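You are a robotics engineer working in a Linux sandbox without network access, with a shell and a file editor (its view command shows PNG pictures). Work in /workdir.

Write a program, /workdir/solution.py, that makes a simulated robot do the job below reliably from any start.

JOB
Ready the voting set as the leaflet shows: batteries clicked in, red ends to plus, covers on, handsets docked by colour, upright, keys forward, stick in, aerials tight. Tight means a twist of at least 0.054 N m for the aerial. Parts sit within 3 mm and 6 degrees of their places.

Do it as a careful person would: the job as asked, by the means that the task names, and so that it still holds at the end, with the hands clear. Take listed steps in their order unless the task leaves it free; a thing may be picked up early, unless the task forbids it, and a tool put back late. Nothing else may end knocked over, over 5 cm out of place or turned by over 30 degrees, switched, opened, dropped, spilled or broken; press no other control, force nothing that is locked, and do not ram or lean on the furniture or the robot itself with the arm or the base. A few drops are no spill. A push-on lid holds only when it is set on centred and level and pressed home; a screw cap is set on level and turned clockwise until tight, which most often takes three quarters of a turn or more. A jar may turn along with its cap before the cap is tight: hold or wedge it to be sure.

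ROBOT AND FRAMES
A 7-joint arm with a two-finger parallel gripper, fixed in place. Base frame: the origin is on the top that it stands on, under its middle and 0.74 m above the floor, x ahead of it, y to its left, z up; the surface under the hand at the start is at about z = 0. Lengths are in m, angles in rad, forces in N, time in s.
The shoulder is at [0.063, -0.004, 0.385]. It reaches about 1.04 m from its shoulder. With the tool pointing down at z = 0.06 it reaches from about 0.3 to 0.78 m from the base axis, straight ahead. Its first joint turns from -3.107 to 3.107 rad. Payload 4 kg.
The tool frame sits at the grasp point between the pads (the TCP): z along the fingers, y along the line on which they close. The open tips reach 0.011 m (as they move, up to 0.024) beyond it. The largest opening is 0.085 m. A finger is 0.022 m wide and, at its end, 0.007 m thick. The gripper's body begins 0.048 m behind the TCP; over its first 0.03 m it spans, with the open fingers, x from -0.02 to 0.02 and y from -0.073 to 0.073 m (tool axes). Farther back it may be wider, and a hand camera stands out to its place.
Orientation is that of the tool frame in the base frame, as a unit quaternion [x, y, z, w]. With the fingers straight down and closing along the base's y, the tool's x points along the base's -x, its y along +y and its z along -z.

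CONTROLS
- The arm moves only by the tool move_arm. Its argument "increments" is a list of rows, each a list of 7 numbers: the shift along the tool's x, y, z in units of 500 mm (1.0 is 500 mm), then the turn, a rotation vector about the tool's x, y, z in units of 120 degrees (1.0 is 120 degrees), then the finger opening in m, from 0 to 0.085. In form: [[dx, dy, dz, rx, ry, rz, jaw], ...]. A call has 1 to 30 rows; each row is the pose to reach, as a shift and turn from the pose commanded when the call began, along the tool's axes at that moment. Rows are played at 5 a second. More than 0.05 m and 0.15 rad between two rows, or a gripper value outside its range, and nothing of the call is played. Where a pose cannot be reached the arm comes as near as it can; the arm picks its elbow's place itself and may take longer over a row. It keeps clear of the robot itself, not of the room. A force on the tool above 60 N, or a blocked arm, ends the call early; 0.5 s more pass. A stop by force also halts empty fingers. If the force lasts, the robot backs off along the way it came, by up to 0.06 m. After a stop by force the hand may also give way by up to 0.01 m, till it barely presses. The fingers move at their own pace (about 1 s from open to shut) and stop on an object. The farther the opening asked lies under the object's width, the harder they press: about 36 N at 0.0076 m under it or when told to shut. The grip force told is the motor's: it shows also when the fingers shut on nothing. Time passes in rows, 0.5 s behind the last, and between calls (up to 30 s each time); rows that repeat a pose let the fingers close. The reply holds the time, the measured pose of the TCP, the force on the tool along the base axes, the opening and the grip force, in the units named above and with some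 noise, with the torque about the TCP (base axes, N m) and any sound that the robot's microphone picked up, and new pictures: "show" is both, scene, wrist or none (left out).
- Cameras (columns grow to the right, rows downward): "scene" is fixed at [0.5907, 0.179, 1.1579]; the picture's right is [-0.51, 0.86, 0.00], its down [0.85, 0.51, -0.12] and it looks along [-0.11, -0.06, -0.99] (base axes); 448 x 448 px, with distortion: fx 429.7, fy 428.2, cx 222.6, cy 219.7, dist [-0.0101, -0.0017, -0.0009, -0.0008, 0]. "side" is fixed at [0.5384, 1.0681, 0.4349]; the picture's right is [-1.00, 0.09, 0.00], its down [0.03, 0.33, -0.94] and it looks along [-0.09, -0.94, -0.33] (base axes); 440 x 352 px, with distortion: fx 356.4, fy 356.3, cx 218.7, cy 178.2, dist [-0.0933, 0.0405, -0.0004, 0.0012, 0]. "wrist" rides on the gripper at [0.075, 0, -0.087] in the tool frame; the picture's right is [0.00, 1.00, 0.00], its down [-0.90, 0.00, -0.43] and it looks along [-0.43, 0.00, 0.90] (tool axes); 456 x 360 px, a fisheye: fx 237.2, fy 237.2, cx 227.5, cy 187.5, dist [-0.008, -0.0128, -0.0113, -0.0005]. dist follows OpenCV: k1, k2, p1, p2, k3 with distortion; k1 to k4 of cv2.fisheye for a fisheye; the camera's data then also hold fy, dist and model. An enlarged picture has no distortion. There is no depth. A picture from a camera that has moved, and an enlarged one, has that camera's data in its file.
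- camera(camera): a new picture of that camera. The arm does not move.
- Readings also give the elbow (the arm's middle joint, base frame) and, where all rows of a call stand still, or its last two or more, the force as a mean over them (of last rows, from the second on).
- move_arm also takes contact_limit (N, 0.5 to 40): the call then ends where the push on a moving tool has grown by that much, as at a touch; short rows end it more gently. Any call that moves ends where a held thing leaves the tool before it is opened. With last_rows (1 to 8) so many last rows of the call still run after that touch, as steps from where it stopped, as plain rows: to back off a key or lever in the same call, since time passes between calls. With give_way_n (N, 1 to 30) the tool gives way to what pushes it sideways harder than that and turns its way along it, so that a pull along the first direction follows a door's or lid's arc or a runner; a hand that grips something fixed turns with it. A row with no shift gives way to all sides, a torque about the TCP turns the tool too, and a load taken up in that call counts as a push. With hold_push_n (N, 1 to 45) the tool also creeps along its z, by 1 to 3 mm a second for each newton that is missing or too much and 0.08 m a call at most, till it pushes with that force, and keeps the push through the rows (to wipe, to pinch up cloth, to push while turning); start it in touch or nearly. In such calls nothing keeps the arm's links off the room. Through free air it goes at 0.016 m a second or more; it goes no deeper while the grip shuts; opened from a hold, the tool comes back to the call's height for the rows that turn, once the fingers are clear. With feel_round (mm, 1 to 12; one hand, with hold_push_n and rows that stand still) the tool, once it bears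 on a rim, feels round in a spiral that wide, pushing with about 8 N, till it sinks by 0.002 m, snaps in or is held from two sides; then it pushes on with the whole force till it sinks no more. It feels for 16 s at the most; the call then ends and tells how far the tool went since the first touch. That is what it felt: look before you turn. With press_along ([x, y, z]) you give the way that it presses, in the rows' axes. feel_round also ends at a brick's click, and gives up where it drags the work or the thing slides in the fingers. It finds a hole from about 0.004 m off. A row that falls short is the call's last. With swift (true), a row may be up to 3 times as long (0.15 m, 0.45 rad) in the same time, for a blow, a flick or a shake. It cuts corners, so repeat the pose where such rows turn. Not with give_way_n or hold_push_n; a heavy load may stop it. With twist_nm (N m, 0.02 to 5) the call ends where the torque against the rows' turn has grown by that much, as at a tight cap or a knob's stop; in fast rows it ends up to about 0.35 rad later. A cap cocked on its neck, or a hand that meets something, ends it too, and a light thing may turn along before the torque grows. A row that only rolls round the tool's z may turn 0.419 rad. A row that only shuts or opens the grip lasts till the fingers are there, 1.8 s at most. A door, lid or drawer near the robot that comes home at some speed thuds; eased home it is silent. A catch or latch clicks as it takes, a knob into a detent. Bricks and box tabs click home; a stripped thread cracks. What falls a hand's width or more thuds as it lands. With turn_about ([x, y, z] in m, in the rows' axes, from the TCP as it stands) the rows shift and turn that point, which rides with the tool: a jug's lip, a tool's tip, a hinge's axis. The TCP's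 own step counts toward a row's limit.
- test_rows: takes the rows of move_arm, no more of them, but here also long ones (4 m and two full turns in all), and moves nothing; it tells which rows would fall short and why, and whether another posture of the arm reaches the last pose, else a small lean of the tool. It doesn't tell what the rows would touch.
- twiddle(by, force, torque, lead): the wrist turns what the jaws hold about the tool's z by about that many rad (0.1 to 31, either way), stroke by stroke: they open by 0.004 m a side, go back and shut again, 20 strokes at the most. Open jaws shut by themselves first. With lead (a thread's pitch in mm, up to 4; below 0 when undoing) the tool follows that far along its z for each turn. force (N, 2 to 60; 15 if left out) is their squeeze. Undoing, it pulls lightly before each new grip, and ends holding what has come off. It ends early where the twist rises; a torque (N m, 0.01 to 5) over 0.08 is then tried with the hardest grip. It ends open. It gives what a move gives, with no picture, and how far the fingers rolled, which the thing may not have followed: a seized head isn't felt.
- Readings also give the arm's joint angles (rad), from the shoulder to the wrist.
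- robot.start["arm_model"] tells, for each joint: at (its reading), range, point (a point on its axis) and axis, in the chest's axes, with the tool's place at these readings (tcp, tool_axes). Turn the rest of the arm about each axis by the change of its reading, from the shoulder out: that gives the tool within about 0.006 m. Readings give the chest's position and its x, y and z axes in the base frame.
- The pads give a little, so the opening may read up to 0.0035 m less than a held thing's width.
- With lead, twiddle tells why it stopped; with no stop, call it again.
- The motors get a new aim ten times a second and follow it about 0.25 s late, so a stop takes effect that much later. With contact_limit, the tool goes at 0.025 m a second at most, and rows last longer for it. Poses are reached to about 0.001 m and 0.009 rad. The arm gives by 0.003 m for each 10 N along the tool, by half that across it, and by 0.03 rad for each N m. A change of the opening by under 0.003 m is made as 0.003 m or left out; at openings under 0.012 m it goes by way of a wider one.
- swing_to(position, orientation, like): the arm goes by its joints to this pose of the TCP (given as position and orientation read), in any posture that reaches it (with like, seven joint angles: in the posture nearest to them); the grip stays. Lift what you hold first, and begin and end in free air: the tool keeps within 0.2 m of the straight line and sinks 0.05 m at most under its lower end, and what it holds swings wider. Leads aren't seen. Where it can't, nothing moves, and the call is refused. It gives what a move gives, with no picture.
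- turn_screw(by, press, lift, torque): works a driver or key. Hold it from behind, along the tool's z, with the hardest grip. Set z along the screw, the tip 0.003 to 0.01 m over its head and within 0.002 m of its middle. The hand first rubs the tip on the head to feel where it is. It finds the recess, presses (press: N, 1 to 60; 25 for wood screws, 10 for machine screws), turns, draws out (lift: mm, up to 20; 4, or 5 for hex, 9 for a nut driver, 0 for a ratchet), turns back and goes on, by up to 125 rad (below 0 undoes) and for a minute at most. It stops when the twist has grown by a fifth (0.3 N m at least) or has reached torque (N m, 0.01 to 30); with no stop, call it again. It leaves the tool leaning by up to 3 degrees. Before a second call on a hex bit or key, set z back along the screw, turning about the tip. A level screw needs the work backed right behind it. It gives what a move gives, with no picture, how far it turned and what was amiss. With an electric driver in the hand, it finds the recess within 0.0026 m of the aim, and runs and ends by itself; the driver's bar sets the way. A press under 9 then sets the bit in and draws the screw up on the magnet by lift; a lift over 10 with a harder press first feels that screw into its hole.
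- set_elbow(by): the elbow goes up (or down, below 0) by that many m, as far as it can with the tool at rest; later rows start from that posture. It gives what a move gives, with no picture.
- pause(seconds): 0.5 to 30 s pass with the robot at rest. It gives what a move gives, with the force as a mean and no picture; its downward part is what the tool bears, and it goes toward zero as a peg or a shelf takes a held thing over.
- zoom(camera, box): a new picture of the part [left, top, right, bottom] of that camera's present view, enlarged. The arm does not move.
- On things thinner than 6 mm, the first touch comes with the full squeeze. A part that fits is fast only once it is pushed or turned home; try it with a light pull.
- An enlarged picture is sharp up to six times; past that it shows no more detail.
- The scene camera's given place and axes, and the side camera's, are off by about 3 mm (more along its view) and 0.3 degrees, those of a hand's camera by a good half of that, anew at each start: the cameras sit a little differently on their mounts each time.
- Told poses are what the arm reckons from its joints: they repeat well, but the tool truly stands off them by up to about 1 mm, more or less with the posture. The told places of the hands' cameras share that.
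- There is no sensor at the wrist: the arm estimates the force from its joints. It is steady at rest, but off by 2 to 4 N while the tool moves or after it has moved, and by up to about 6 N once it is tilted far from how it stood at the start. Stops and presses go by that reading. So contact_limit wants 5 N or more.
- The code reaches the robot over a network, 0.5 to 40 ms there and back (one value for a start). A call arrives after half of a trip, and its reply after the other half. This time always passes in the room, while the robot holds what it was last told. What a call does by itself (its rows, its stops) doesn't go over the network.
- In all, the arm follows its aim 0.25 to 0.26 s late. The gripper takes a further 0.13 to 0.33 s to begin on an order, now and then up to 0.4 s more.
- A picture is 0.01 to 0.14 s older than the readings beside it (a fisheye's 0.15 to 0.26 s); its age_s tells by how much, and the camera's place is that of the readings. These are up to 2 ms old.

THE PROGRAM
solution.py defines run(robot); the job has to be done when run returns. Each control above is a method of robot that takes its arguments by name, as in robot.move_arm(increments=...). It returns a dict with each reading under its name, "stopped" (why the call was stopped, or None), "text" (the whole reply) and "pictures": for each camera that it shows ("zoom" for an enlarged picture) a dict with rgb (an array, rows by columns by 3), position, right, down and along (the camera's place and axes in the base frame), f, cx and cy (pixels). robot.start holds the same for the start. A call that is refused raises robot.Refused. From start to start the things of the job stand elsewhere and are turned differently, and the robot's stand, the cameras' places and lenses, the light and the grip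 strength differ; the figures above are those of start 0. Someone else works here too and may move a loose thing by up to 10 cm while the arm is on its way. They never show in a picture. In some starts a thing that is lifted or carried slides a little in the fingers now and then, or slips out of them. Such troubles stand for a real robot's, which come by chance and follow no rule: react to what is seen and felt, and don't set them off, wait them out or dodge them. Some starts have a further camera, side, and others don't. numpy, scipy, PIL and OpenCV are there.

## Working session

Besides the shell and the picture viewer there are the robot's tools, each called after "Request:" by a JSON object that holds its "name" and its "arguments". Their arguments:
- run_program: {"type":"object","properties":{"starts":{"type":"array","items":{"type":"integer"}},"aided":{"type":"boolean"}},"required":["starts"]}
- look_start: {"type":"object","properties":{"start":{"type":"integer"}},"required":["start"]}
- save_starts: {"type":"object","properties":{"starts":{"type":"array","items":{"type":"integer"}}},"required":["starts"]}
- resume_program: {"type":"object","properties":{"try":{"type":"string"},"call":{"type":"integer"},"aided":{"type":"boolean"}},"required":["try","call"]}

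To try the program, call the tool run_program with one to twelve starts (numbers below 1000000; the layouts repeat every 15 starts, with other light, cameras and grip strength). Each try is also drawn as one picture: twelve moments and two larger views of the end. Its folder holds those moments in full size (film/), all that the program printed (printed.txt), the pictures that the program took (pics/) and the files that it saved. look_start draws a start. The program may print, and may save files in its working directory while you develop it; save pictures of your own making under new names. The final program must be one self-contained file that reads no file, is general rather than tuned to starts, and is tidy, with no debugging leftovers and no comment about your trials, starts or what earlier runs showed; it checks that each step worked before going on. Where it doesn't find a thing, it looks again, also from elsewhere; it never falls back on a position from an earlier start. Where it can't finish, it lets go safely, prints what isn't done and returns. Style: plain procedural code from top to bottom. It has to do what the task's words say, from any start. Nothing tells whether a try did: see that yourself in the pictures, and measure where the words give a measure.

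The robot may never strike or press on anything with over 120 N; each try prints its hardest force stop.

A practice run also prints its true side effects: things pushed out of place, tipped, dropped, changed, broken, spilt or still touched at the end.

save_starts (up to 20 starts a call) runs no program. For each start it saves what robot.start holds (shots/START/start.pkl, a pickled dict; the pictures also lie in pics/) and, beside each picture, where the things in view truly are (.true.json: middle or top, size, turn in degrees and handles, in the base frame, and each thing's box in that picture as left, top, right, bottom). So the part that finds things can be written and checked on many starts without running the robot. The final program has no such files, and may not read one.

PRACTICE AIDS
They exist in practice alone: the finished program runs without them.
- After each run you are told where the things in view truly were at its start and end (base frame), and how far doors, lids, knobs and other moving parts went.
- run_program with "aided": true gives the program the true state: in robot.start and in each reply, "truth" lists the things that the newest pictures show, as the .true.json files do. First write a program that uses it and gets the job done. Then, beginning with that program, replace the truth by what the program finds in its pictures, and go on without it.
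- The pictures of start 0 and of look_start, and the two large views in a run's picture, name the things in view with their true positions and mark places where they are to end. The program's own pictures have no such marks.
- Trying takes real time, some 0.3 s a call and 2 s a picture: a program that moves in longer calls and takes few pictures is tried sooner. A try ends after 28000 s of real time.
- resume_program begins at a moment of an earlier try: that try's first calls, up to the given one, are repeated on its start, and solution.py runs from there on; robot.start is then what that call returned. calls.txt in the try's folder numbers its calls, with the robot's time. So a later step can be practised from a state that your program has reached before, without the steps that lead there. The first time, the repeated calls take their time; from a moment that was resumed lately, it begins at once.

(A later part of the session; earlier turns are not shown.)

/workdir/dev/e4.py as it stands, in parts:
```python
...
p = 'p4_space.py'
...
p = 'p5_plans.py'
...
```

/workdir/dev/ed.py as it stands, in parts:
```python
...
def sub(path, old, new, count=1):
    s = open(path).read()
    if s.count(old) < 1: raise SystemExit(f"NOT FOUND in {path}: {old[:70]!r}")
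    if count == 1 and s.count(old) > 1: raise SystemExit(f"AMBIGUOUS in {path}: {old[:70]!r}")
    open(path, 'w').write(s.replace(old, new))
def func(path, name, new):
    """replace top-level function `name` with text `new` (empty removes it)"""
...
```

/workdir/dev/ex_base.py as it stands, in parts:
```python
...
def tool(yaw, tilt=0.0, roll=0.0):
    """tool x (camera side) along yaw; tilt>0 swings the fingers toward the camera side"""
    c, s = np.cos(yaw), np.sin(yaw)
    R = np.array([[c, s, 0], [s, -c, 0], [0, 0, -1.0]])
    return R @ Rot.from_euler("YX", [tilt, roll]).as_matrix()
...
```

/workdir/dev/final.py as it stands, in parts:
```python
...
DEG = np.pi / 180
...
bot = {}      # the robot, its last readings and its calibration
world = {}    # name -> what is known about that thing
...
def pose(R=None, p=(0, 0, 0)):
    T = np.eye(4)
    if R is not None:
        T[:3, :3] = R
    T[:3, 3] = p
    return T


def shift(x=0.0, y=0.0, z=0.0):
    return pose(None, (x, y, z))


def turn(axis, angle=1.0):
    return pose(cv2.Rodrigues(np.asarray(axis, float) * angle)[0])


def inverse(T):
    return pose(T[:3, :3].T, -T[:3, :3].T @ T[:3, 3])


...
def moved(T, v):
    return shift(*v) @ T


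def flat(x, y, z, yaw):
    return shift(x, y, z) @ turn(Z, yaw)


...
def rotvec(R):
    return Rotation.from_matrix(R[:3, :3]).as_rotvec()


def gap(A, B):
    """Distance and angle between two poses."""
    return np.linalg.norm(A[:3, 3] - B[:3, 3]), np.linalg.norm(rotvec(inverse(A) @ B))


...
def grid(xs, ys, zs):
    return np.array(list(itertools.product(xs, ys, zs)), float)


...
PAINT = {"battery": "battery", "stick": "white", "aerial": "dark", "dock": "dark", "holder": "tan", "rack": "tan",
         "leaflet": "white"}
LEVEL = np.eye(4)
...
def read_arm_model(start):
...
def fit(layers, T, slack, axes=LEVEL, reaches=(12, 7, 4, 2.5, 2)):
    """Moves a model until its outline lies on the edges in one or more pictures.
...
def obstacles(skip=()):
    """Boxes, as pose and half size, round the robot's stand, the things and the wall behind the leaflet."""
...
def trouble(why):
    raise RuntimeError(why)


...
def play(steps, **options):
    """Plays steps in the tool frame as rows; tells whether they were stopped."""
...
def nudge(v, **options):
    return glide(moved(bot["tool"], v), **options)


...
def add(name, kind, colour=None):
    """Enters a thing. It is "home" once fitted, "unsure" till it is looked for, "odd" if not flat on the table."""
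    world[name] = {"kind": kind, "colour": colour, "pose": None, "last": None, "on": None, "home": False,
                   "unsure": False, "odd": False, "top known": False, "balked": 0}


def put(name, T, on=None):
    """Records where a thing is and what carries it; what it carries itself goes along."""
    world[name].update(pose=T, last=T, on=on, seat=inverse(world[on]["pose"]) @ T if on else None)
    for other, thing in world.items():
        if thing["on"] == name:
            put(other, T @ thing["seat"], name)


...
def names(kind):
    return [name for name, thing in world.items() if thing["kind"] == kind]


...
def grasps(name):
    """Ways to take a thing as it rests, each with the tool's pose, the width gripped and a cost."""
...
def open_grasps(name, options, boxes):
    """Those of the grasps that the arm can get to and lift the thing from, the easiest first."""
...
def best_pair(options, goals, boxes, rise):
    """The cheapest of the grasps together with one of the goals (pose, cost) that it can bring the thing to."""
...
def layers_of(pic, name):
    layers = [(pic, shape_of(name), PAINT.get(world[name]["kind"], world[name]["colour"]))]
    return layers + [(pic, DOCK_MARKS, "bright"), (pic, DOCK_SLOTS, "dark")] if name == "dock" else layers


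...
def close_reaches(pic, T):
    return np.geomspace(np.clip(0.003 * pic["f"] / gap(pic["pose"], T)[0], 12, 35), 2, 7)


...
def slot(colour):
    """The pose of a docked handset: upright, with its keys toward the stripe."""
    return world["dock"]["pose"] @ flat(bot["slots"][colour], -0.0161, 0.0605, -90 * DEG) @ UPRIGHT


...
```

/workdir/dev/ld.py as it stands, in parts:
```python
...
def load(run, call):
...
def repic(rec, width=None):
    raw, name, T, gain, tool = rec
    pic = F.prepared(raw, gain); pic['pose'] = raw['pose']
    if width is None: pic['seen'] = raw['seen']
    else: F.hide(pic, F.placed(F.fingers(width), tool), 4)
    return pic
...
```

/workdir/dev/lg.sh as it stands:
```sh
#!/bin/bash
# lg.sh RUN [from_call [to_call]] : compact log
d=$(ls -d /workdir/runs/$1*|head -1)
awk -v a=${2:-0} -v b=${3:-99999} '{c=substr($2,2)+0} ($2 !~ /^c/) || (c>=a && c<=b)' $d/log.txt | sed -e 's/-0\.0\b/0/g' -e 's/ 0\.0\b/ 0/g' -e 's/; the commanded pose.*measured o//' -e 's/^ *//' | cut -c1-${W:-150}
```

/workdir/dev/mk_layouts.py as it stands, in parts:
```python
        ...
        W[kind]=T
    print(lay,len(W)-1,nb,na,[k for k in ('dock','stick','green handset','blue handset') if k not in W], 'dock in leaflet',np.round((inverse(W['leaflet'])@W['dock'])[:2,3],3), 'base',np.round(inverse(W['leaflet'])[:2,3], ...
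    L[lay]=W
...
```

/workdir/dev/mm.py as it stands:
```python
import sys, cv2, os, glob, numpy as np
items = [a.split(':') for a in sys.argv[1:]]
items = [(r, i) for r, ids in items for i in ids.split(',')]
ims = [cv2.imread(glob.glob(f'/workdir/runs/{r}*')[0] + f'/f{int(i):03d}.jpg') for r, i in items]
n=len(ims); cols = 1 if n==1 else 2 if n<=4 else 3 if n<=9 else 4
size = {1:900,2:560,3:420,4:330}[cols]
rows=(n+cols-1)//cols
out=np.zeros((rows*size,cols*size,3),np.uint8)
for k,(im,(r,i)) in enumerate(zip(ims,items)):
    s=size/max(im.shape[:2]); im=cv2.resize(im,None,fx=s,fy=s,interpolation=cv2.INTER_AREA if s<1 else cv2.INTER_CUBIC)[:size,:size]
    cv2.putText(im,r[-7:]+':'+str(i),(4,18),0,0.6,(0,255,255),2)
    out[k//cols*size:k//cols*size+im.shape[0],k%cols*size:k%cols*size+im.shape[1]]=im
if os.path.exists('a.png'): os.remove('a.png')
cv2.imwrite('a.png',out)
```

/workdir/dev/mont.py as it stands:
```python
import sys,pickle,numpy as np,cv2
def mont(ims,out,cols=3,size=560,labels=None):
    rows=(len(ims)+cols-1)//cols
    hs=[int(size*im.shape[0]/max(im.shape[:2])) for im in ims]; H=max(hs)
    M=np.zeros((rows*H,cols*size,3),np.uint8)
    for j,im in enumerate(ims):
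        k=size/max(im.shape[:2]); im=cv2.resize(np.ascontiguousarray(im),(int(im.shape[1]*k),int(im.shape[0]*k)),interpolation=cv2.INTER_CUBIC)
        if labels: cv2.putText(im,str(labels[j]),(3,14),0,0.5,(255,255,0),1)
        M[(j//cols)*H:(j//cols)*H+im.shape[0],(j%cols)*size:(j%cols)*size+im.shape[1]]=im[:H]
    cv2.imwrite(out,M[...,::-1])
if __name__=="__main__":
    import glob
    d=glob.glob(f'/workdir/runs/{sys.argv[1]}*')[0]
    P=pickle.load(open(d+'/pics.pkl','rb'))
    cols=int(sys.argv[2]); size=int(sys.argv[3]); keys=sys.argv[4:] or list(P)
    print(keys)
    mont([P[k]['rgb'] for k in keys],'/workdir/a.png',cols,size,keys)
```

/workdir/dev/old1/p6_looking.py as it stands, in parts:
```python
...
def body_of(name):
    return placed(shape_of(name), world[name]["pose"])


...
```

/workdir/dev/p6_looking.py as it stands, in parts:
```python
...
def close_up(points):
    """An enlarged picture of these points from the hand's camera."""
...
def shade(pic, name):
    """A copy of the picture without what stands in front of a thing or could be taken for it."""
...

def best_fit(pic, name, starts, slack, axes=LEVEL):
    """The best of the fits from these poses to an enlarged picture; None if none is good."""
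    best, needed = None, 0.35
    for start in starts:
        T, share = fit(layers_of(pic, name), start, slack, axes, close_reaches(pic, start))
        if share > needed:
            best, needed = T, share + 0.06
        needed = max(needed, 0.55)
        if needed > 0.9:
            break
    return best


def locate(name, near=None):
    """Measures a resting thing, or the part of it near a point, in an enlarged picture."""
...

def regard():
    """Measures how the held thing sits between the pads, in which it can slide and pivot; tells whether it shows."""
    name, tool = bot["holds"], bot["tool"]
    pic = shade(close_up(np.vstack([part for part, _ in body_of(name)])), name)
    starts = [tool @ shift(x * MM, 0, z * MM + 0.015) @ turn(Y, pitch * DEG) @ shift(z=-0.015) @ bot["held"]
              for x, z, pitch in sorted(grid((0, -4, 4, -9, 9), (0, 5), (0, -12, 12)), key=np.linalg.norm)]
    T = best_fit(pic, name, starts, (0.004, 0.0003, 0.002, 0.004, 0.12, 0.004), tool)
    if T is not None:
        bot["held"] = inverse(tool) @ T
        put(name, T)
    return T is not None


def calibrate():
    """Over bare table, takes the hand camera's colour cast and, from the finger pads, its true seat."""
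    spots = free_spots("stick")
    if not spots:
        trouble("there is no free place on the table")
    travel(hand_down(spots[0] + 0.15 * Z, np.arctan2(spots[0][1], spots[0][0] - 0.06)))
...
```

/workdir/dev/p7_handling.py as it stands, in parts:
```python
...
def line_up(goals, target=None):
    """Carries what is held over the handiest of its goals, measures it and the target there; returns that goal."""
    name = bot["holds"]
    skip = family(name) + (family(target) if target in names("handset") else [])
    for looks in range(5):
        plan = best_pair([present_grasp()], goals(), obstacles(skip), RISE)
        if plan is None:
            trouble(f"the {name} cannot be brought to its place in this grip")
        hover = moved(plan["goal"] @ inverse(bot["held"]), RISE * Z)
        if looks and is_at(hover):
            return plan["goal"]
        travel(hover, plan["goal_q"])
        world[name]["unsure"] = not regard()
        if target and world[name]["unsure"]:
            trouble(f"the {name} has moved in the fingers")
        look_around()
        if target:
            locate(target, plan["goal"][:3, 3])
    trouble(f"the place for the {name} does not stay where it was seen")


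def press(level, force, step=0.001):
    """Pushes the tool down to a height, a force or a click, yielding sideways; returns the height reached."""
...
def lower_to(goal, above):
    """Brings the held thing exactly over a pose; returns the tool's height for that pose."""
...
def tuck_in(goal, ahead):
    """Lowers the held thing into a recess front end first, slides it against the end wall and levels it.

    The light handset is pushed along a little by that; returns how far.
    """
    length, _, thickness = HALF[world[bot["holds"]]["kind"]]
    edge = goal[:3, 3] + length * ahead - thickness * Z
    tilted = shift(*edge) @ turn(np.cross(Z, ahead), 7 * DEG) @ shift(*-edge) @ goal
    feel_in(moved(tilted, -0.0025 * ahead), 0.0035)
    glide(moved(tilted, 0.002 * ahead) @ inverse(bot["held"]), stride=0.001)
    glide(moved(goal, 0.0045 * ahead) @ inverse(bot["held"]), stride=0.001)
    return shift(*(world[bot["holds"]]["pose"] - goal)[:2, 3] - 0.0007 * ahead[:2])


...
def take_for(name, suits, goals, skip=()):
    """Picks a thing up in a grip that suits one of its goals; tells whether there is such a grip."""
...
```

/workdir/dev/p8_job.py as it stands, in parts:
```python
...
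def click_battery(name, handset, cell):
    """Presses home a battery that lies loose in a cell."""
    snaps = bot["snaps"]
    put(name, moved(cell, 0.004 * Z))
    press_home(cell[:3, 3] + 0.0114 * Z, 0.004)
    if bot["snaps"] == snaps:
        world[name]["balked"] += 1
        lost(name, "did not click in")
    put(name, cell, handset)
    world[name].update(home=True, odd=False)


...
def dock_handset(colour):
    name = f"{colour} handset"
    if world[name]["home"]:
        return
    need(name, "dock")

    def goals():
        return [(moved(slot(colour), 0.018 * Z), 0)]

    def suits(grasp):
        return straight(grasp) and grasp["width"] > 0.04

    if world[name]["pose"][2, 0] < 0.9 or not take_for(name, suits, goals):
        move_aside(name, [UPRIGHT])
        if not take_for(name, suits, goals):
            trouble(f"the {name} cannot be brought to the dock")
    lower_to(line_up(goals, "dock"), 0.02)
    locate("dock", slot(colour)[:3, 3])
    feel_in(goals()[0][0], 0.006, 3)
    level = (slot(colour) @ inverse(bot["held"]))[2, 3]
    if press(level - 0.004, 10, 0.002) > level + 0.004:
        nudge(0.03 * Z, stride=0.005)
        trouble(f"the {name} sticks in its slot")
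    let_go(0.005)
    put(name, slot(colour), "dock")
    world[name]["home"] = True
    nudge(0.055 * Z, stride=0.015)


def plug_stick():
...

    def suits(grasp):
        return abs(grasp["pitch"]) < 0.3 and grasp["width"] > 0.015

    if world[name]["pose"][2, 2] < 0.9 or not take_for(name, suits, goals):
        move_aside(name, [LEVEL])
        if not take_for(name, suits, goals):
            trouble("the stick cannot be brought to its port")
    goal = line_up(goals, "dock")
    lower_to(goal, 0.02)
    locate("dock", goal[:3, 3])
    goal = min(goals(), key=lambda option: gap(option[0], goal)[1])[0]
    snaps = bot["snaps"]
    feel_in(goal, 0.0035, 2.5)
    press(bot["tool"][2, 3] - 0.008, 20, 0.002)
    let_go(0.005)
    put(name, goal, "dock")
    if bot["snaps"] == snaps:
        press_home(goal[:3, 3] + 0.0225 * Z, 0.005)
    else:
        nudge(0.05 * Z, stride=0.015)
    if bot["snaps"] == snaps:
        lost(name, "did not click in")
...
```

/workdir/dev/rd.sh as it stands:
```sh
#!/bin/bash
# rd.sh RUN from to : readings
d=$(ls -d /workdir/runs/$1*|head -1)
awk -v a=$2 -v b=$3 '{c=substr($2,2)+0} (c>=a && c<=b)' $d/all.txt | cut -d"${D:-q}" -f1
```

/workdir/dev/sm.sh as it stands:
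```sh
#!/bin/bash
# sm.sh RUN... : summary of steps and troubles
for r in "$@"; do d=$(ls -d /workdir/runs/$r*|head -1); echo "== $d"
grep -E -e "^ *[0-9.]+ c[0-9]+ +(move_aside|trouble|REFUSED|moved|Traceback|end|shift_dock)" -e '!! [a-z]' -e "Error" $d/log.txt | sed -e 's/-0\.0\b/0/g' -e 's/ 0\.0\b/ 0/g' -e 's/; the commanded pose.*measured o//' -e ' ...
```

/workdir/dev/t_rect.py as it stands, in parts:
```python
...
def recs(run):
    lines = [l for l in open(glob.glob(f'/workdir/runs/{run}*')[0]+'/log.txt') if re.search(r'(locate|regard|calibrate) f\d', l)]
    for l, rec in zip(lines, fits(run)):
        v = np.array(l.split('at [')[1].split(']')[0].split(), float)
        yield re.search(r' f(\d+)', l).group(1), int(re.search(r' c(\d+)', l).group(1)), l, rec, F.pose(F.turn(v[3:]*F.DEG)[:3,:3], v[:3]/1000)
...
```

```bash
cd /workdir/dev && ls *.py | tr '\n' ' '; cat ld.py; cat ed.py; python3 mm.py 029_start0:80 029_start2:96,93 029_start3:87
```

```text
c2.py calib.py col.py drops.py drops_x.py dry.py e1.py e2.py e3.py e4.py ed.py ex1.py ex10.py ex11.py ex2.py ex3.py ex4.py ex5.py ex6.py ex7.py ex8.py ex9.py ex_base.py ex_m.py final.py fing.py ld.py m.py mk_layouts.py mm.py mont.py old_p1.py old_p3.py p1_geometry.py p2_arm.py p3_vision.py p4_space.py p5_plans.py p6_looking.py p6b_fallen.py p7_handling.py p8_job.py rect.py t.py t1.py t10.py t11.py t12.py t13.py t14.py t2.py t20.py t21.py t3.py t4.py t5.py t6.py t7.py t8.py t9.py t_bay.py t_rect.py t_reg.py t_sharp.py t_way.py tail_dev.py top.py vt.py x.py import pickle, sys, numpy as np
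sys.path.insert(0, '/workdir/dev')
import final as F
def load(run, call):
    import glob; f = open(glob.glob(f'/workdir/runs/{run}*')[0] + '/states.pkl', 'rb'); best = None
    while True:
        try:
            s = pickle.load(f); c = pickle.load(f)
        except Exception: break
        if c > call: break
        best = s, c
    (b, w), c = best
    F.bot.clear(); F.bot.update(b); F.world.clear(); F.world.update(w)
    return c
def show(T):
    return "None" if T is None else "[" + " ".join(f"{v:.1f}" for v in np.r_[T[:3, 3] * 1000, F.rotvec(T) / F.DEG]) + "]"
import glob, cv2, os
def fits(run):
    f = open(glob.glob(f'/workdir/runs/{run}*')[0] + '/fits.pkl', 'rb'); out = []
    while True:
        try: out.append(pickle.load(f))
        except Exception: return out
def repic(rec, width=None):
    raw, name, T, gain, tool = rec
    pic = F.prepared(raw, gain); pic['pose'] = raw['pose']
    if width is None: pic['seen'] = raw['seen']
    else: F.hide(pic, F.placed(F.fingers(width), tool), 4)
    return pic
def overlay(pic, layers, T, gamma=1):
    im = np.clip(255 * (pic["image"] / 255) ** gamma * (0.6 + 0.4 * pic["seen"][..., None]), 0, 255).astype(np.uint8)
    for shape, _ in layers:
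        s, n, b = F.outline(pic, shape, T)
        for u in F.project(pic, F.apply(T, s)) + n * b[:, None] if len(s) else ():
            cv2.circle(im, tuple(int(v) for v in np.round(np.clip(u, -999, 999) * 8)), 5, (255, 0, 255), -1, cv2.LINE_AA, 3)
    return im
from mont import mont
def view(ims, cols=3, size=420, labels=None):
    if os.path.exists('a.png'): os.remove('a.png')
    mont(ims, 'a.png', cols, size, labels)

def falls(run):
    f = open(glob.glob(f'/workdir/runs/{run}*')[0] + '/falls.pkl', 'rb')
    while True:
        try: pics, name, spots, state, truth = pickle.load(f)
        except Exception: return
        for pic in pics:
            pic['image'] = pic['image'].astype(np.float32); pic['seen'] = pic['seen'].astype(np.float32)
            pic['hsv'] = cv2.cvtColor(pic['image'] + 3, cv2.COLOR_RGB2HSV); pic['maps'] = {}
        b, w = pickle.loads(state)
        F.bot.clear(); F.bot.update(b); F.world.clear(); F.world.update(w)
        yield pics, name, spots.astype(float), truth
def err(name, T, truth):
    if T is None: return 'None'
    k = F.world[name]['kind']
    dy = (F.yaw_of(T) / F.DEG - truth['yaw'] + 90) % 180 - 90
    tilt = np.arccos(np.clip(T[2, 2], -1, 1)) / F.DEG if k != 'battery' else np.arcsin(abs(T[2, 0])) / F.DEG
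    return '(%5.1f %5.1f %5.1f y%4.0f t%4.0f)' % (*(T[:3, 3] - truth['centre']) * 1000, dy, tilt)
import sys
def sub(path, old, new, count=1):
    s = open(path).read()
    if s.count(old) < 1: raise SystemExit(f"NOT FOUND in {path}: {old[:70]!r}")
    if count == 1 and s.count(old) > 1: raise SystemExit(f"AMBIGUOUS in {path}: {old[:70]!r}")
    open(path, 'w').write(s.replace(old, new))
def func(path, name, new):
    """replace top-level function `name` with text `new` (empty removes it)"""
    import re
    s = open(path).read()
    m = re.search(r'^def %s\(.*?(?=^\S|\Z)' % name, s, re.S | re.M)
    # the signature line itself starts in column 0, so search from the next line
    i = s.index('def %s(' % name) if s.startswith('def %s(' % name) else s.index('\ndef %s(' % name) + 1
    j = s.index('\n', i) + 1
    m = re.search(r'^\S', s[j:], re.M)
    k = j + m.start() if m else len(s)
    tail = s[k:]
    body = new.strip('\n')
    s = s[:i] + ((body + ('\n\n\n' if tail else '\n')) if body else '') + tail
    open(path, 'w').write(s)
```

View /workdir/dev/a.png

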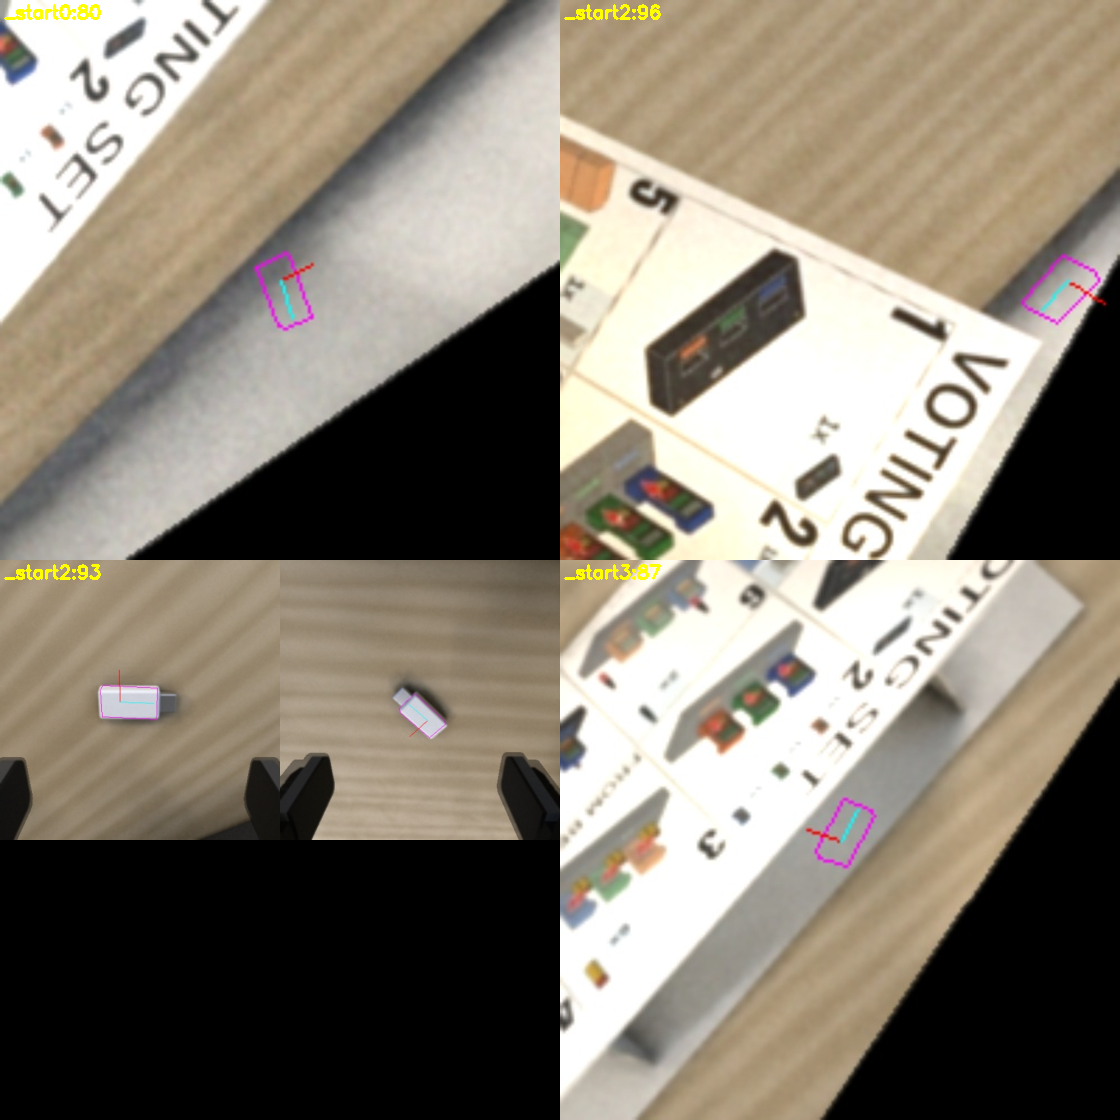

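```bash
cd /workdir/dev && sed -n 1,60p dry.py; ls mk_layouts.py *.pkl
```

```text
import pickle,glob,sys,json,os,time
for f in ['p1_geometry.py','p2_arm.py','p3_vision.py','p4_space.py','p5_plans.py']: exec(open('/workdir/dev/'+f).read())
L=pickle.load(open('layouts.pkl','rb'))
def load(lay):
    world.clear(); read_arm_model(pickle.load(open(f'../shots/{lay}/start.pkl','rb'))); bot['table']=L[lay]['table']; bot['joints']=bot['at']
    for n,T in L[lay].items():
        if n=='table': continue
        k=[k for k in HALF if k in n][0]; add(n,k,n.split()[0] if n.split()[0] in COLOURS else PAINT[k]); put(n,T)
    for n in ('stick','aerial 1','aerial 2'): put(n,world[n]['pose'],'holder')
def rr(T): return np.hypot(T[0,3]-0.06,T[1,3])
def desc(n):
    o=open_grasps(n,grasps(n),obstacles(family(n)))
    d=[g for g in o if g['pitch']==0 and g['offset']==0 and (g['width']<0.02 if 'batt' in n else 0.045<g['width']<0.055 if 'cov' in n else g['width']>0.01)]
    return o,d
if __name__=="__main__":
  for lay in map(int,sys.argv[1:]):
    load(lay); out=[]; t0=time.time()
    for n in world:
        if n in ('dock','rack','holder','leaflet'): continue
        o,d=desc(n)
        if 'handset' in n or not d:
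            p=plan_aside(n,o,[attitude(world[n]['pose'])])
            out.append(f"{n} r{rr(world[n]['pose']):.2f} n{len(o)} d{len(d)} "+(f"p{p['pitch']/DEG:.0f} w{p['width']*1000:.0f} c{p['total']:.1f} way{len(p['way'])}" if p else 'NONE'))
    print(lay,f'{time.time()-t0:.0f}s',' | '.join(x for x in out if not ('handset' in x and ' d0' not in x)))
he.pkl
layouts.pkl
mk_layouts.py
```

```bash
cd /workdir/dev && cat > t_stick.py <<'E'
import pickle, sys, numpy as np
from ld import *
L = pickle.load(open('layouts.pkl', 'rb'))
def setup(lay, stage='stick'):
    F.world.clear(); F.bot.clear(); F.read_arm_model(pickle.load(open(f'../shots/{lay}/start.pkl', 'rb')))
    F.bot.update(table=L[lay]['table'], joints=F.bot['at'], misses=[], holds=None)
    for n, T in L[lay].items():
        if n == 'table': continue
        k = [k for k in F.HALF if k in n][0]
        F.add(n, k, n.split()[0] if n.split()[0] in F.COLOURS else F.PAINT[k]); F.put(n, T)
    for n in ('stick', 'aerial 1', 'aerial 2'): F.put(n, F.world[n]['pose'], 'holder')
    F.bot['slots'] = dict(zip(F.COLOURS, np.array(F.SLOTS) * F.MM))
    for c in F.COLOURS:
        F.world[c + ' cover']['home'] = True
        F.put(c + ' handset', F.slot(c), 'dock'); F.put(c + ' cover', F.slot(c), c + ' handset')
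    for n in F.names('battery'): F.put(n, F.slot('green'), 'green handset')
if __name__ == '__main__':
  for lay in range(15):
    setup(lay)
    out = []
    goals = [(F.world["dock"]["pose"] @ F.flat(0.04, 0.04, 0.0415, a), 0) for a in (0, np.pi)]
    opts = F.open_grasps('stick', F.grasps('stick'), F.obstacles(['stick']))
    for w in (0.019, 0.0095):
        o = F.open_grasps('stick', [g for g in F.grasps('stick') if abs(g['width'] - w) < 0.002], F.obstacles(['stick']))
        ok = [(F.best_pair([g], goals, F.obstacles(['stick']), 0.06), g) for g in o]
        out.append(f"w{w*1000:.0f}: " + ' '.join(f"p{g['pitch']/F.DEG:.0f}:{p['total']:.1f}" for p, g in sorted([x for x in ok if x[0]], key=lambda x: x[0]['total'])[:5]) + f" ({len(o)})")
    T = F.world['stick']['pose']
    print(lay, 'r%.2f' % np.hypot(T[0, 3] - 0.06, T[1, 3]), ' | '.join(out))
E
python3 t_stick.py
```

```text
0 r0.25 w19: p-30:1.3 p-15:1.5 p-45:1.7 p-30:1.9 p-15:2.1 (16) | w10:  (6)
1 r0.31 w19: p0:1.3 p-30:1.4 p-15:1.5 p0:1.8 p0:2.0 (16) | w10:  (15)
2 r0.34 w19: p0:1.2 p-45:1.4 p-30:1.6 p0:1.6 p-57:1.7 (20) | w10:  (16)
3 r0.27 w19: p-45:1.2 p-57:1.4 p-30:1.6 p-15:1.6 p0:1.8 (20) | w10:  (10)
4 r0.80 w19:  (0) | w10:  (6)
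5 r0.80 w19:  (0) | w10:  (6)
6 r0.25 w19: p-15:1.5 p-30:1.9 p15:2.0 p30:2.1 p-15:2.1 (12) | w10:  (6)
7 r0.24 w19: p-30:1.4 p-15:1.6 p-30:2.0 p-15:2.2 p15:2.6 (16) | w10:  (4)
8 r0.33 w19: p0:1.2 p-15:1.5 p0:1.6 p0:1.8 p-15:2.1 (20) | w10:  (16)
9 r0.34 w19: p0:1.2 p-30:1.5 p-15:1.5 p0:1.8 p0:1.9 (20) | w10:  (16)
10 r0.38 w19: p0:1.3 p-30:1.4 p-15:1.6 p0:1.6 p0:1.9 (16) | w10:  (15)
11 r0.33 w19: p0:1.3 p0:1.3 p-30:1.6 p-15:1.6 p0:1.9 (13) | w10:  (16)
12 r0.30 w19: p-45:1.1 p-30:1.4 p0:1.5 p0:1.5 p-15:1.6 (16) | w10:  (16)
13 r0.24 w19: p-30:1.4 p-15:1.6 p-30:2.0 p15:2.2 p-15:2.2 (16) | w10:  (6)
14 r0.32 w19: p0:1.3 p0:1.3 p0:1.9 p15:1.9 p0:1.9 (20) | w10:  (16)
```

```bash
cd /workdir/dev && cat > t_reg.py <<'E'
from t_rect import *
MM = 0.001
kinds = sys.argv[1].split(',')
for run in sys.argv[2:]:
    for f, c, l, rec, T in recs(run):
        if 'regard' in l and any(k in l for k in kinds):
            load(run, c); name = rec[1]; T0 = rec[2]; tool = rec[4]
            pic = repic(rec)
            res = []
            for slack in ((0.0005, 0.0003, 0.003, 0.004, 0.01, 0.004), (0.004, 0.0003, 0.002, 0.004, 0.01, 0.004), (0.004, 0.0003, 0.002, 0.004, 0.12, 0.004)):
                T1, share = F.fit(F.layers_of(pic, name), T0, slack, tool, F.close_reaches(pic, T0))
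                d = F.inverse(tool) @ T1 @ F.inverse(T0) @ tool
                v = tool[:3, :3].T @ (T1[:3, 3] - T0[:3, 3]) * 1000
                res.append('%5.1f %5.1f p%5.1f s%.2f' % (v[0], v[2], F.rotvec(d)[1] / F.DEG, share))
            print(run[-6:], f, name[-7:], l.split('share')[1][:5], '|', ' | '.join(res))
E
python3 t_reg.py stick,aerial 028_start1 029_start0 029_start2 029_start3 023 024; python3 t_reg.py handset,cover 029_start0 029_start3
```

```text
start1 089 stick  0.69 |   0.3   0.2 p  0.3 s0.73 |   0.4  -0.1 p  0.1 s0.71 |  -0.0   0.6 p  0.9 s0.69
start1 091 stick  0.90 |   0.4   1.1 p  0.9 s0.88 |   1.0   0.2 p  0.3 s0.85 |  -0.2   2.0 p  1.5 s0.90
start1 095 erial 1  0.60 |   0.0   0.5 p -0.1 s0.60 |   0.1   0.3 p -0.1 s0.60 |   0.3   0.0 p -0.3 s0.60
start1 099 erial 2  0.69 |  -0.0   0.6 p -0.2 s0.39 |  -0.3   0.9 p -0.3 s0.37 |  -0.2   0.2 p -0.8 s0.43
start0 077 stick  0.85 |   0.5  -0.0 p  0.1 s0.67 |   0.6  -0.2 p  0.0 s0.67 |   0.4   0.1 p  1.0 s0.64
start0 078 stick  0.68 |   0.2   0.1 p -0.0 s0.62 |   0.3  -0.0 p  0.0 s0.66 |   0.6  -0.5 p  1.8 s0.67
start2 073 stick  0.92 |   0.3  -1.2 p  0.4 s0.84 |   0.5  -1.6 p  0.2 s0.84 |  -0.7   0.4 p  1.5 s0.92
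start2 076 stick  0.86 |   0.3   0.8 p  0.4 s0.88 |   0.8   0.1 p -0.1 s0.84 |   1.3  -0.6 p -0.7 s0.86
start2 079 stick  0.69 |   0.5  -0.1 p  0.7 s0.74 |   1.0  -0.9 p  0.3 s0.75 |  -0.0   0.6 p  1.3 s0.65
start2 082 stick  0.80 |  -0.0   0.2 p  0.1 s0.79 |   0.0   0.2 p  0.1 s0.78 |  -0.4   0.8 p  0.5 s0.82
start2 089 stick  0.40 |  -0.0   1.2 p  0.0 s0.26 |   3.9  -2.7 p -0.1 s0.39 |   3.4  -1.9 p -4.4 s0.40
start2 095 stick  0.35 |   0.3   1.9 p  0.0 s0.23 |   0.4   1.5 p -0.0 s0.28 |  -0.1   0.8 p -3.0 s0.23
start3 081 stick  0.57 |  -0.0  -1.8 p  0.0 s0.44 |  -1.0   0.0 p -0.0 s0.53 |  -0.9  -0.1 p -0.2 s0.52
start3 084 stick  0.87 |  -0.0   0.7 p -0.0 s0.54 |  -0.0   0.6 p  0.0 s0.54 |  -1.3   0.4 p 12.1 s0.87
024 003 stick  0.86 |  -0.1  -0.3 p -0.1 s0.88 |  -0.2  -0.2 p -0.0 s0.92 |  -0.1  -0.3 p -0.2 s0.80
024 005 stick  0.90 |   0.5  -0.1 p  0.6 s0.82 |   1.0  -1.0 p  0.1 s0.81 |  -0.3   1.0 p  1.4 s0.90
024 009 erial 2  0.00 |   0.0   0.0 p -0.0 s0.00 |   0.0   0.0 p -0.0 s0.00 |   0.0   0.0 p -0.0 s0.00
024 010 erial 2  0.82 |   0.0  -0.0 p -0.2 s0.78 |   0.1  -0.1 p -0.2 s0.80 |   0.4  -0.5 p -0.4 s0.82
024 013 erial 1  0.43 |   0.0   0.0 p  0.0 s0.00 |   0.0   0.0 p  0.0 s0.00 |   0.0   0.0 p  0.0 s0.00
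024 018 erial 2  0.77 |   0.1   0.2 p -0.1 s0.76 |   0.2  -0.0 p -0.1 s0.75 |   0.4  -0.2 p -0.2 s0.77
024 021 erial 2  0.60 |  -0.3  -1.8 p -0.4 s0.26 |  -2.7   2.6 p -0.6 s0.41 |  -1.2   0.1 p -1.3 s0.40
024 024 erial 2  0.80 |  -0.1   0.4 p -0.5 s0.75 |  -0.4   0.8 p -0.4 s0.75 |   0.3  -0.3 p -0.8 s0.80
024 027 erial 2  0.83 |   0.0   0.4 p -0.1 s0.78 |   0.2   0.2 p -0.2 s0.79 |   0.6  -0.4 p -0.4 s0.80
start0 015 handset  0.96 |   0.0  -0.3 p -0.1 s0.96 |   0.0  -0.3 p -0.1 s0.96 |   0.0  -0.3 p -0.1 s0.96
start0 024 handset  0.99 |  -1.6   2.3 p -0.8 s0.99 |  -1.7   2.5 p -0.5 s0.99 |  -1.5   2.3 p -1.2 s0.99
start0 039 e cover  0.99 |   0.2  -0.4 p -0.2 s0.99 |   0.2  -0.4 p -0.2 s0.99 |   0.2  -0.4 p -0.3 s0.99
start0 042 n cover  1.00 |  -0.2   0.3 p -0.4 s1.00 |  -0.2   0.3 p -0.4 s1.00 |  -0.2   0.3 p -0.5 s1.00
start0 045 e cover  0.91 |  -0.2   0.6 p  0.3 s0.90 |  -0.2   0.6 p  0.3 s0.90 |  -0.2   0.6 p  0.4 s0.91
start0 047 e cover  1.00 |  -0.0   0.0 p -0.0 s1.00 |  -0.0   0.0 p -0.0 s1.00 |  -0.0   0.0 p -0.0 s1.00
start0 050 handset  0.91 |  -1.0   0.0 p -0.0 s0.91 |  -1.0   0.0 p -0.0 s0.91 |  -1.0   0.0 p -0.0 s0.91
start0 052 handset  0.98 |   0.9  -0.1 p  0.0 s0.99 |   1.2  -0.4 p -0.1 s0.98 |   1.2  -0.5 p -0.1 s0.98
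start0 055 handset  0.91 |  -1.2   2.2 p -0.8 s0.85 |  -1.7   2.9 p -0.6 s0.91 |  -1.7   2.8 p -0.6 s0.91
start0 060 handset  0.98 |   0.9   0.3 p  0.3 s0.76 |   1.7  -0.8 p -0.1 s0.98 |   1.7  -0.8 p -0.1 s0.98
start0 064 handset  0.87 |  -1.1  -0.3 p  0.0 s0.88 |  -1.1  -0.2 p  0.0 s0.87 |  -1.1  -0.2 p  0.0 s0.87
start0 066 handset  1.00 |   0.2   3.5 p  0.5 s1.00 |   0.2   3.4 p  0.5 s1.00 |   0.2   3.5 p  0.5 s1.00
start0 070 handset  0.56 |  -1.2  -1.1 p  0.0 s0.57 |  -1.3  -1.1 p  0.0 s0.56 |  -1.3  -1.1 p  0.0 s0.56
start0 072 handset  0.99 |   0.2  -0.8 p -0.0 s0.99 |   0.2  -0.8 p -0.0 s0.99 |   0.2  -0.8 p -0.0 s0.99
start3 011 handset  0.83 |  -0.1  -0.4 p -0.0 s0.83 |  -0.2  -0.3 p -0.0 s0.83 |  -0.2  -0.3 p -0.0 s0.83
start3 020 handset  0.99 |  -0.5  -0.1 p -0.4 s0.99 |  -0.5   0.1 p -0.2 s0.99 |  -0.4  -0.1 p -0.6 s0.99
start3 048 e cover  1.00 |  -0.1   0.2 p  0.0 s1.00 |  -0.1   0.2 p  0.0 s1.00 |  -0.1   0.2 p -0.0 s1.00
start3 051 n cover  0.99 |  -0.0  -0.1 p -0.2 s0.99 |  -0.0  -0.1 p -0.2 s0.99 |  -0.0  -0.1 p -0.2 s0.99
start3 054 e cover  1.00 |   0.2   0.8 p -0.1 s1.00 |   0.2   0.8 p -0.1 s1.00 |   0.2   0.9 p -0.3 s1.00
start3 056 e cover  0.99 |   0.4   0.4 p -0.4 s0.99 |   0.4   0.3 p -0.4 s1.00 |   0.4   0.4 p -0.5 s0.99
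start3 059 handset  0.99 |   1.4   0.6 p  0.4 s0.90 |   1.8  -0.1 p -0.1 s0.95 |   2.1  -0.5 p -0.9 s0.99
start3 061 handset  0.93 |   0.2  -1.2 p -0.2 s0.84 |   0.5  -1.6 p -0.4 s0.93 |   0.5  -1.7 p -0.4 s0.92
start3 065 handset  0.85 |  -0.6  -0.0 p  0.3 s0.86 |  -0.6  -0.1 p  0.3 s0.85 |  -0.6  -0.1 p  0.3 s0.85
start3 071 handset  0.99 |  -0.1  -0.1 p -0.2 s0.99 |  -0.1  -0.1 p -0.2 s0.99 |  -0.1  -0.2 p -0.2 s1.00
start3 075 handset  0.90 |  -1.6  -0.1 p -0.1 s0.91 |  -1.6  -0.1 p -0.1 s0.91 |  -1.6  -0.1 p -0.1 s0.90
start3 077 handset  0.97 |   0.4  -0.4 p -0.1 s0.97 |   0.5  -0.5 p -0.1 s0.97 |   0.5  -0.5 p -0.1 s0.97
```

```bash
cd /workdir/dev && python3 - <<'E'
from ed import *
func('p6_looking.py', 'regard', '''
def regard():
    """Measures how the held thing sits between the pads, in which it can slide and pivot; tells whether it shows."""
    name, tool = bot["holds"], bot["tool"]
    pic = shade(close_up(np.vstack([part for part, _ in body_of(name)])), name)
    layers, reaches = layers_of(pic, name), close_reaches(pic, world[name]["pose"])
    T, best = fit(layers, world[name]["pose"], (0.001, 0.0003, 0.002, 0.004, 0.02, 0.004), tool, reaches)
    for x, z, pitch in sorted(grid((0, -4, 4, -9, 9), (0, 5), (0, -12, 12)), key=np.linalg.norm):
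        if best < (0.5 if pitch else 0.85):
            start = tool @ shift(x * MM, 0, z * MM + 0.015) @ turn(Y, pitch * DEG) @ shift(z=-0.015) @ bot["held"]
            other, share = fit(layers, start, (0.004, 0.0003, 0.002, 0.004, 0.12, 0.004), tool, reaches)
            if share > max(0.7, best + 0.12):
                T, best = other, share
    if best > 0.3:
        bot["held"] = inverse(tool) @ T
        put(name, T)
    return best > 0.3
''')
func('p6_looking.py', 'best_fit', '''
def best_fit(pic, name, starts, slack):
    """The best of the fits from these poses to an enlarged picture; None if none is good."""
    best, needed = None, 0.35
    for start in starts:
        T, share = fit(layers_of(pic, name), start, slack, reaches=close_reaches(pic, start))
        if share > needed:
            best, needed = T, share + 0.06
        needed = max(needed, 0.55)
        if needed > 0.9:
            break
    return best
''')
sub('p7_handling.py', '''        if target and world[name]["unsure"]:
            trouble(f"the {name} has moved in the fingers")
''', '')
func('p7_handling.py', 'feel_in', '''
def feel_in(goal, depth, width=0.0, force=3.5):
    """Lowers the held thing into an opening, feeling round that wide if it lands on the rim; tells whether it is in."""
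    level = lower_to(goal, depth + 0.002)
    if press(level, force) > level + 0.45 * depth and width:
        play([LEVEL] * 5, hold_push_n=4, feel_round=width, press_along=(-bot["tool"][2, :3]).tolist())
        press(level, force - 2)
    if bot["tool"][2, 3] < level + 0.45 * depth:
        return True
    nudge(0.03 * Z, stride=0.01)
    return False


def enter(goals, depth, width, force=3.5):
    """Sets the held thing into its opening in the dock, measuring afresh while it does not go in; returns its pose."""
    for _ in range(3):
        goal = line_up(goals, "dock")
        lower_to(goal, 0.02)
        locate("dock", goal[:3, 3])
        goal = min(goals(), key=lambda option: gap(option[0], goal)[1])[0]
        if feel_in(goal, depth, width, force):
            return goal
    trouble(f"the {bot['holds']} does not go in")
''')
sub('p7_handling.py', '''    feel_in(moved(tilted, -0.0025 * ahead), 0.0035)
''', '''    if not feel_in(moved(tilted, -0.0025 * ahead), 0.0035):
        trouble(f"the {bot['holds']} does not go in")
''')
sub('p8_job.py', '''    lower_to(line_up(goals, "dock"), 0.02)
    locate("dock", slot(colour)[:3, 3])
    feel_in(goals()[0][0], 0.006, 3)
''', '''    enter(goals, 0.006, 3)
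''')
sub('p8_job.py', '''        return abs(grasp["pitch"]) < 0.3 and grasp["width"] > 0.015

    if world[name]["pose"][2, 2] < 0.9 or not take_for(name, suits, goals):''', '''        return 0.015 < grasp["width"] < 0.02

    if not take_for(name, suits, goals):''')
sub('p8_job.py', '''    goal = line_up(goals, "dock")
    lower_to(goal, 0.02)
    locate("dock", goal[:3, 3])
    goal = min(goals(), key=lambda option: gap(option[0], goal)[1])[0]
    snaps = bot["snaps"]
    feel_in(goal, 0.0035, 2.5)
''', '''    snaps = bot["snaps"]
    goal = enter(goals, 0.0035, 2.5, 11)
''')
sub('p8_job.py', '''    goal = line_up(goals, "dock")
    lower_to(goal, 0.02)
    locate("dock", goal[:3, 3])
    goal = min(goals(), key=lambda option: gap(option[0], goal)[1])[0]
    feel_in(goal, 0.003, 2.5)
''', '''    goal = enter(goals, 0.003, 2.5)
''')
E
./lg.sh 029_start0 725 760; ./rd.sh 029_start0 733 748
```

```text
868.5 c727   press 0.1590 3.5000
874.4 c735    -> 0.1595
874.4 c735  press 0.1370 10 0.0020
882.5 c746   -> 0.1451
884.2 c747  trouble the orange handset sticks in its slot
885.8 c748  set_down [190.0 -390.0 62.0 23.5 -87.8 23.5]
885.8 c748   line_up fn
885.8 c748    low way len 0.34 top 0.234 0.3s q [-1.24, 0.56, 0.01, 1.95, 0.01, 0.63, -1.38]
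890.6 c749    followed miss 0.0015 q [-0.57, 0.77, 1.04, 1.98, -0.86, 0.91, -0.55]
891.6 c751    regard f055 orange handset d [-2.9 0.1 -1.7 0 -0.6 0] share 0.91 at [192.5 -389.8 118.2 23.8 -88.6 23.7]
891.6 c752    -> [190.0 -390.0 62.0 23.5 -87.8 23.5]
898.1 c757   press 0.1065 3
900.3 c760    -> 0.1242
900.3 c760   let_go
872.9 c733 [318.5 -89.9 161.5 166.6 -67.6 0.7] F [1.5, 0.6, -0.9] M [-0.05, 0.19, 0.1] w 0.05 28.4 
873.6 c734 [318.4 -89.8 159.7 166.6 -67.6 0.7] F [1.4, 1.2, -1.2] M [-0.15, 0.11, -0.01] w 0.05 28.3 
874.4 c735 [318.4 -89.8 159.5 166.6 -67.6 0.7] F [1.2, 1.3, -1.1] M [-0.11, 0.15, -0.05] w 0.05 28.8 
875.1 c736 [318.6 -90.0 156.5 166.5 -67.5 0.9] F [1.9, 0.0, -0.1] M [0.0, 0.24, -0.09] w 0.05 28.6 
875.9 c737 [318.6 -90.1 155.2 166.5 -67.5 0.9] F [2.6, 0.5, -0.9] M [-0.14, 0.27, -0.1] w 0.05 28.6 
876.6 c738 [318.8 -89.9 153.4 166.5 -67.5 0.9] F [2.5, 0.3, -1.9] M [-0.14, 0.29, 0.09] w 0.05 28.8 
877.3 c739 [318.7 -90.0 151.0 166.6 -67.6 0.7] F [1.5, 0.5, -2.3] M [-0.15, 0.17, 0.06] w 0.05 29.1 
878.1 c740 [318.7 -90.0 149.5 166.6 -67.6 0.7] F [1.8, -0.1, -1.4] M [-0.11, 0.18, 0.03] w 0.05 28.8 
878.8 c741 [319.0 -89.9 146.9 166.6 -67.6 0.7] F [1.1, 1.1, -0.8] M [-0.29, -0.01, 0.06] w 0.05 28.5 
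879.5 c742 [319.3 -89.8 145.5 166.5 -67.5 0.9] F [1.6, 1.1, -1.3] M [-0.2, 0.1, 0.09] w 0.05 28.7 
880.3 c743 [318.9 -90.1 145.3 166.7 -67.7 0.7] F [0.3, 1.0, 5.6] M [-0.14, 0.1, 0.08] w 0.05 28.5 
881.0 c744 [319.0 -90.2 145.3 166.6 -67.8 0.9] F [1.5, 2.3, 7.8] M [-0.03, 0.15, -0.04] w 0.05 28.8 
881.7 c745 [319.0 -90.5 145.1 166.6 -67.8 0.9] F [0.8, 2.3, 18.4] M [-0.26, 0.5, 0.18] w 0.05 29.1 
882.5 c746 [319.1 -90.6 145.1 166.7 -67.7 0.9] F [1.8, 0.9, 1.1] M [-0.11, 0.23, 0.05] w 0.05 28.1 
884.2 c747 [319.5 -90.4 173.6 166.5 -67.5 0.7] F [0.6, 0.9, -0.6] M [0.03, -0.01, 0.07] w 0.05 28.6 
885.8 c748 [318.9 -90.6 233.9 166.5 -67.5 0.7] F [2.0, 0.4, -1.7] M [0.04, 0.29, 0.17] w 0.05 28.8 
```

```bash
cd /workdir/dev && grep -h -E "followed|NO LOW" ../runs/029*/log.txt | sed -e 's/.*followed miss//' | awk '{gsub(/[\[\],]/,""); if ($1>0.004 || $5>0.6 || $5<-0.6 || $0 ~ /NO/) print}' | head -40; grep -c followed ../runs/029*/log.txt; ./sm.sh 029_start3 | head -30
```

```text
 0.0005 q -0.38 0.84 0.74 2.02 -0.95 0.67 0.18
 0.0004 q 1.49 1.3 0.74 1.43 -0.12 1.49 -2.37
 0.0016 q 0.28 0.3 0.75 2.34 -0.36 0.61 -0.02
 0.0015 q -0.57 0.77 1.04 1.98 -0.86 0.91 -0.55
 0.0009 q -1.83 1.52 -1.11 1.32 0.33 1.39 1.96
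 0.0008 q 1.8 1.29 0.96 1.74 -0.35 0.96 -1.89
 0.0005 q 1.88 1.14 0.62 2.1 -1.56 -0.48 3.07
 0.0008 q 1.28 1.41 0.72 1.21 -0.05 1.48 -2.33
 0.0007 q 1.29 0.95 0.8 1.79 -0.92 0.83 -0.54
 0.0008 q 0.41 0.97 -0.69 1.68 0.8 0.8 1.15
 0.0009 q -1.86 1.94 -1.62 1.33 0.88 1.56 1.61
../runs/029_start0/log.txt:23
../runs/029_start2/log.txt:26
../runs/029_start3/log.txt:22
== /workdir/runs/029_start3
127.4 c111 move_aside green handset list
279.0 c240 move_aside blue handset list
370.5 c318 move_aside battery 1 list
419.7 c360 !! the held thing left the toolne [] z 75.0 F [0.4, -1.3, -1.0] w 0.006
421.2 c361 trouble the battery 1 slipped out of the fingers
464.0 c389 trouble the battery 1 was not between the fingers
488.2 c404 move_aside battery 1 list
566.1 c474 trouble the battery 1 did not click in
605.3 c506 move_aside orange cover list
626.1 c519 !! the held thing left the toolne [] z 85.6 F [0.0, 0.7, -0.4] w 0.0387
627.6 c520 trouble the orange cover slipped out of the fingers
758.4 c639 move_aside blue cover list
845.7 c718 move_aside orange handset list
936.0 c798 move_aside green handset list
1004.9 c843 !! the held thing left the toolne [] z 179.5 F [0.5, 0.1, -1.3] w 0.0411
1006.4 c844 trouble the green handset slipped out of the fingers
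1077.6 c910 move_aside blue handset list
1214.9 c1033 !! it sank and bears again, or is held from two sides [] z 90.1 F [0.8, -0.6, 0.7] w 0.0187
1217.5 c1035 trouble the stick does not go in
1243.5 c1060 moved stick [9.5 -13.6 0 0 0 34.7]
1243.5 c1061 trouble the stick does not show clearly
1248.4 c1067 trouble the stick lies out of reach
1252.2 c1073 trouble the stick lies out of reach
1255.8 c1079 trouble the stick lies out of reach
1259.5 c1085 trouble the stick lies out of reach
1263.3 c1091 trouble the stick lies out of reach
1266.9 c1097 trouble the stick lies out of reach
1270.7 c1099 end
```

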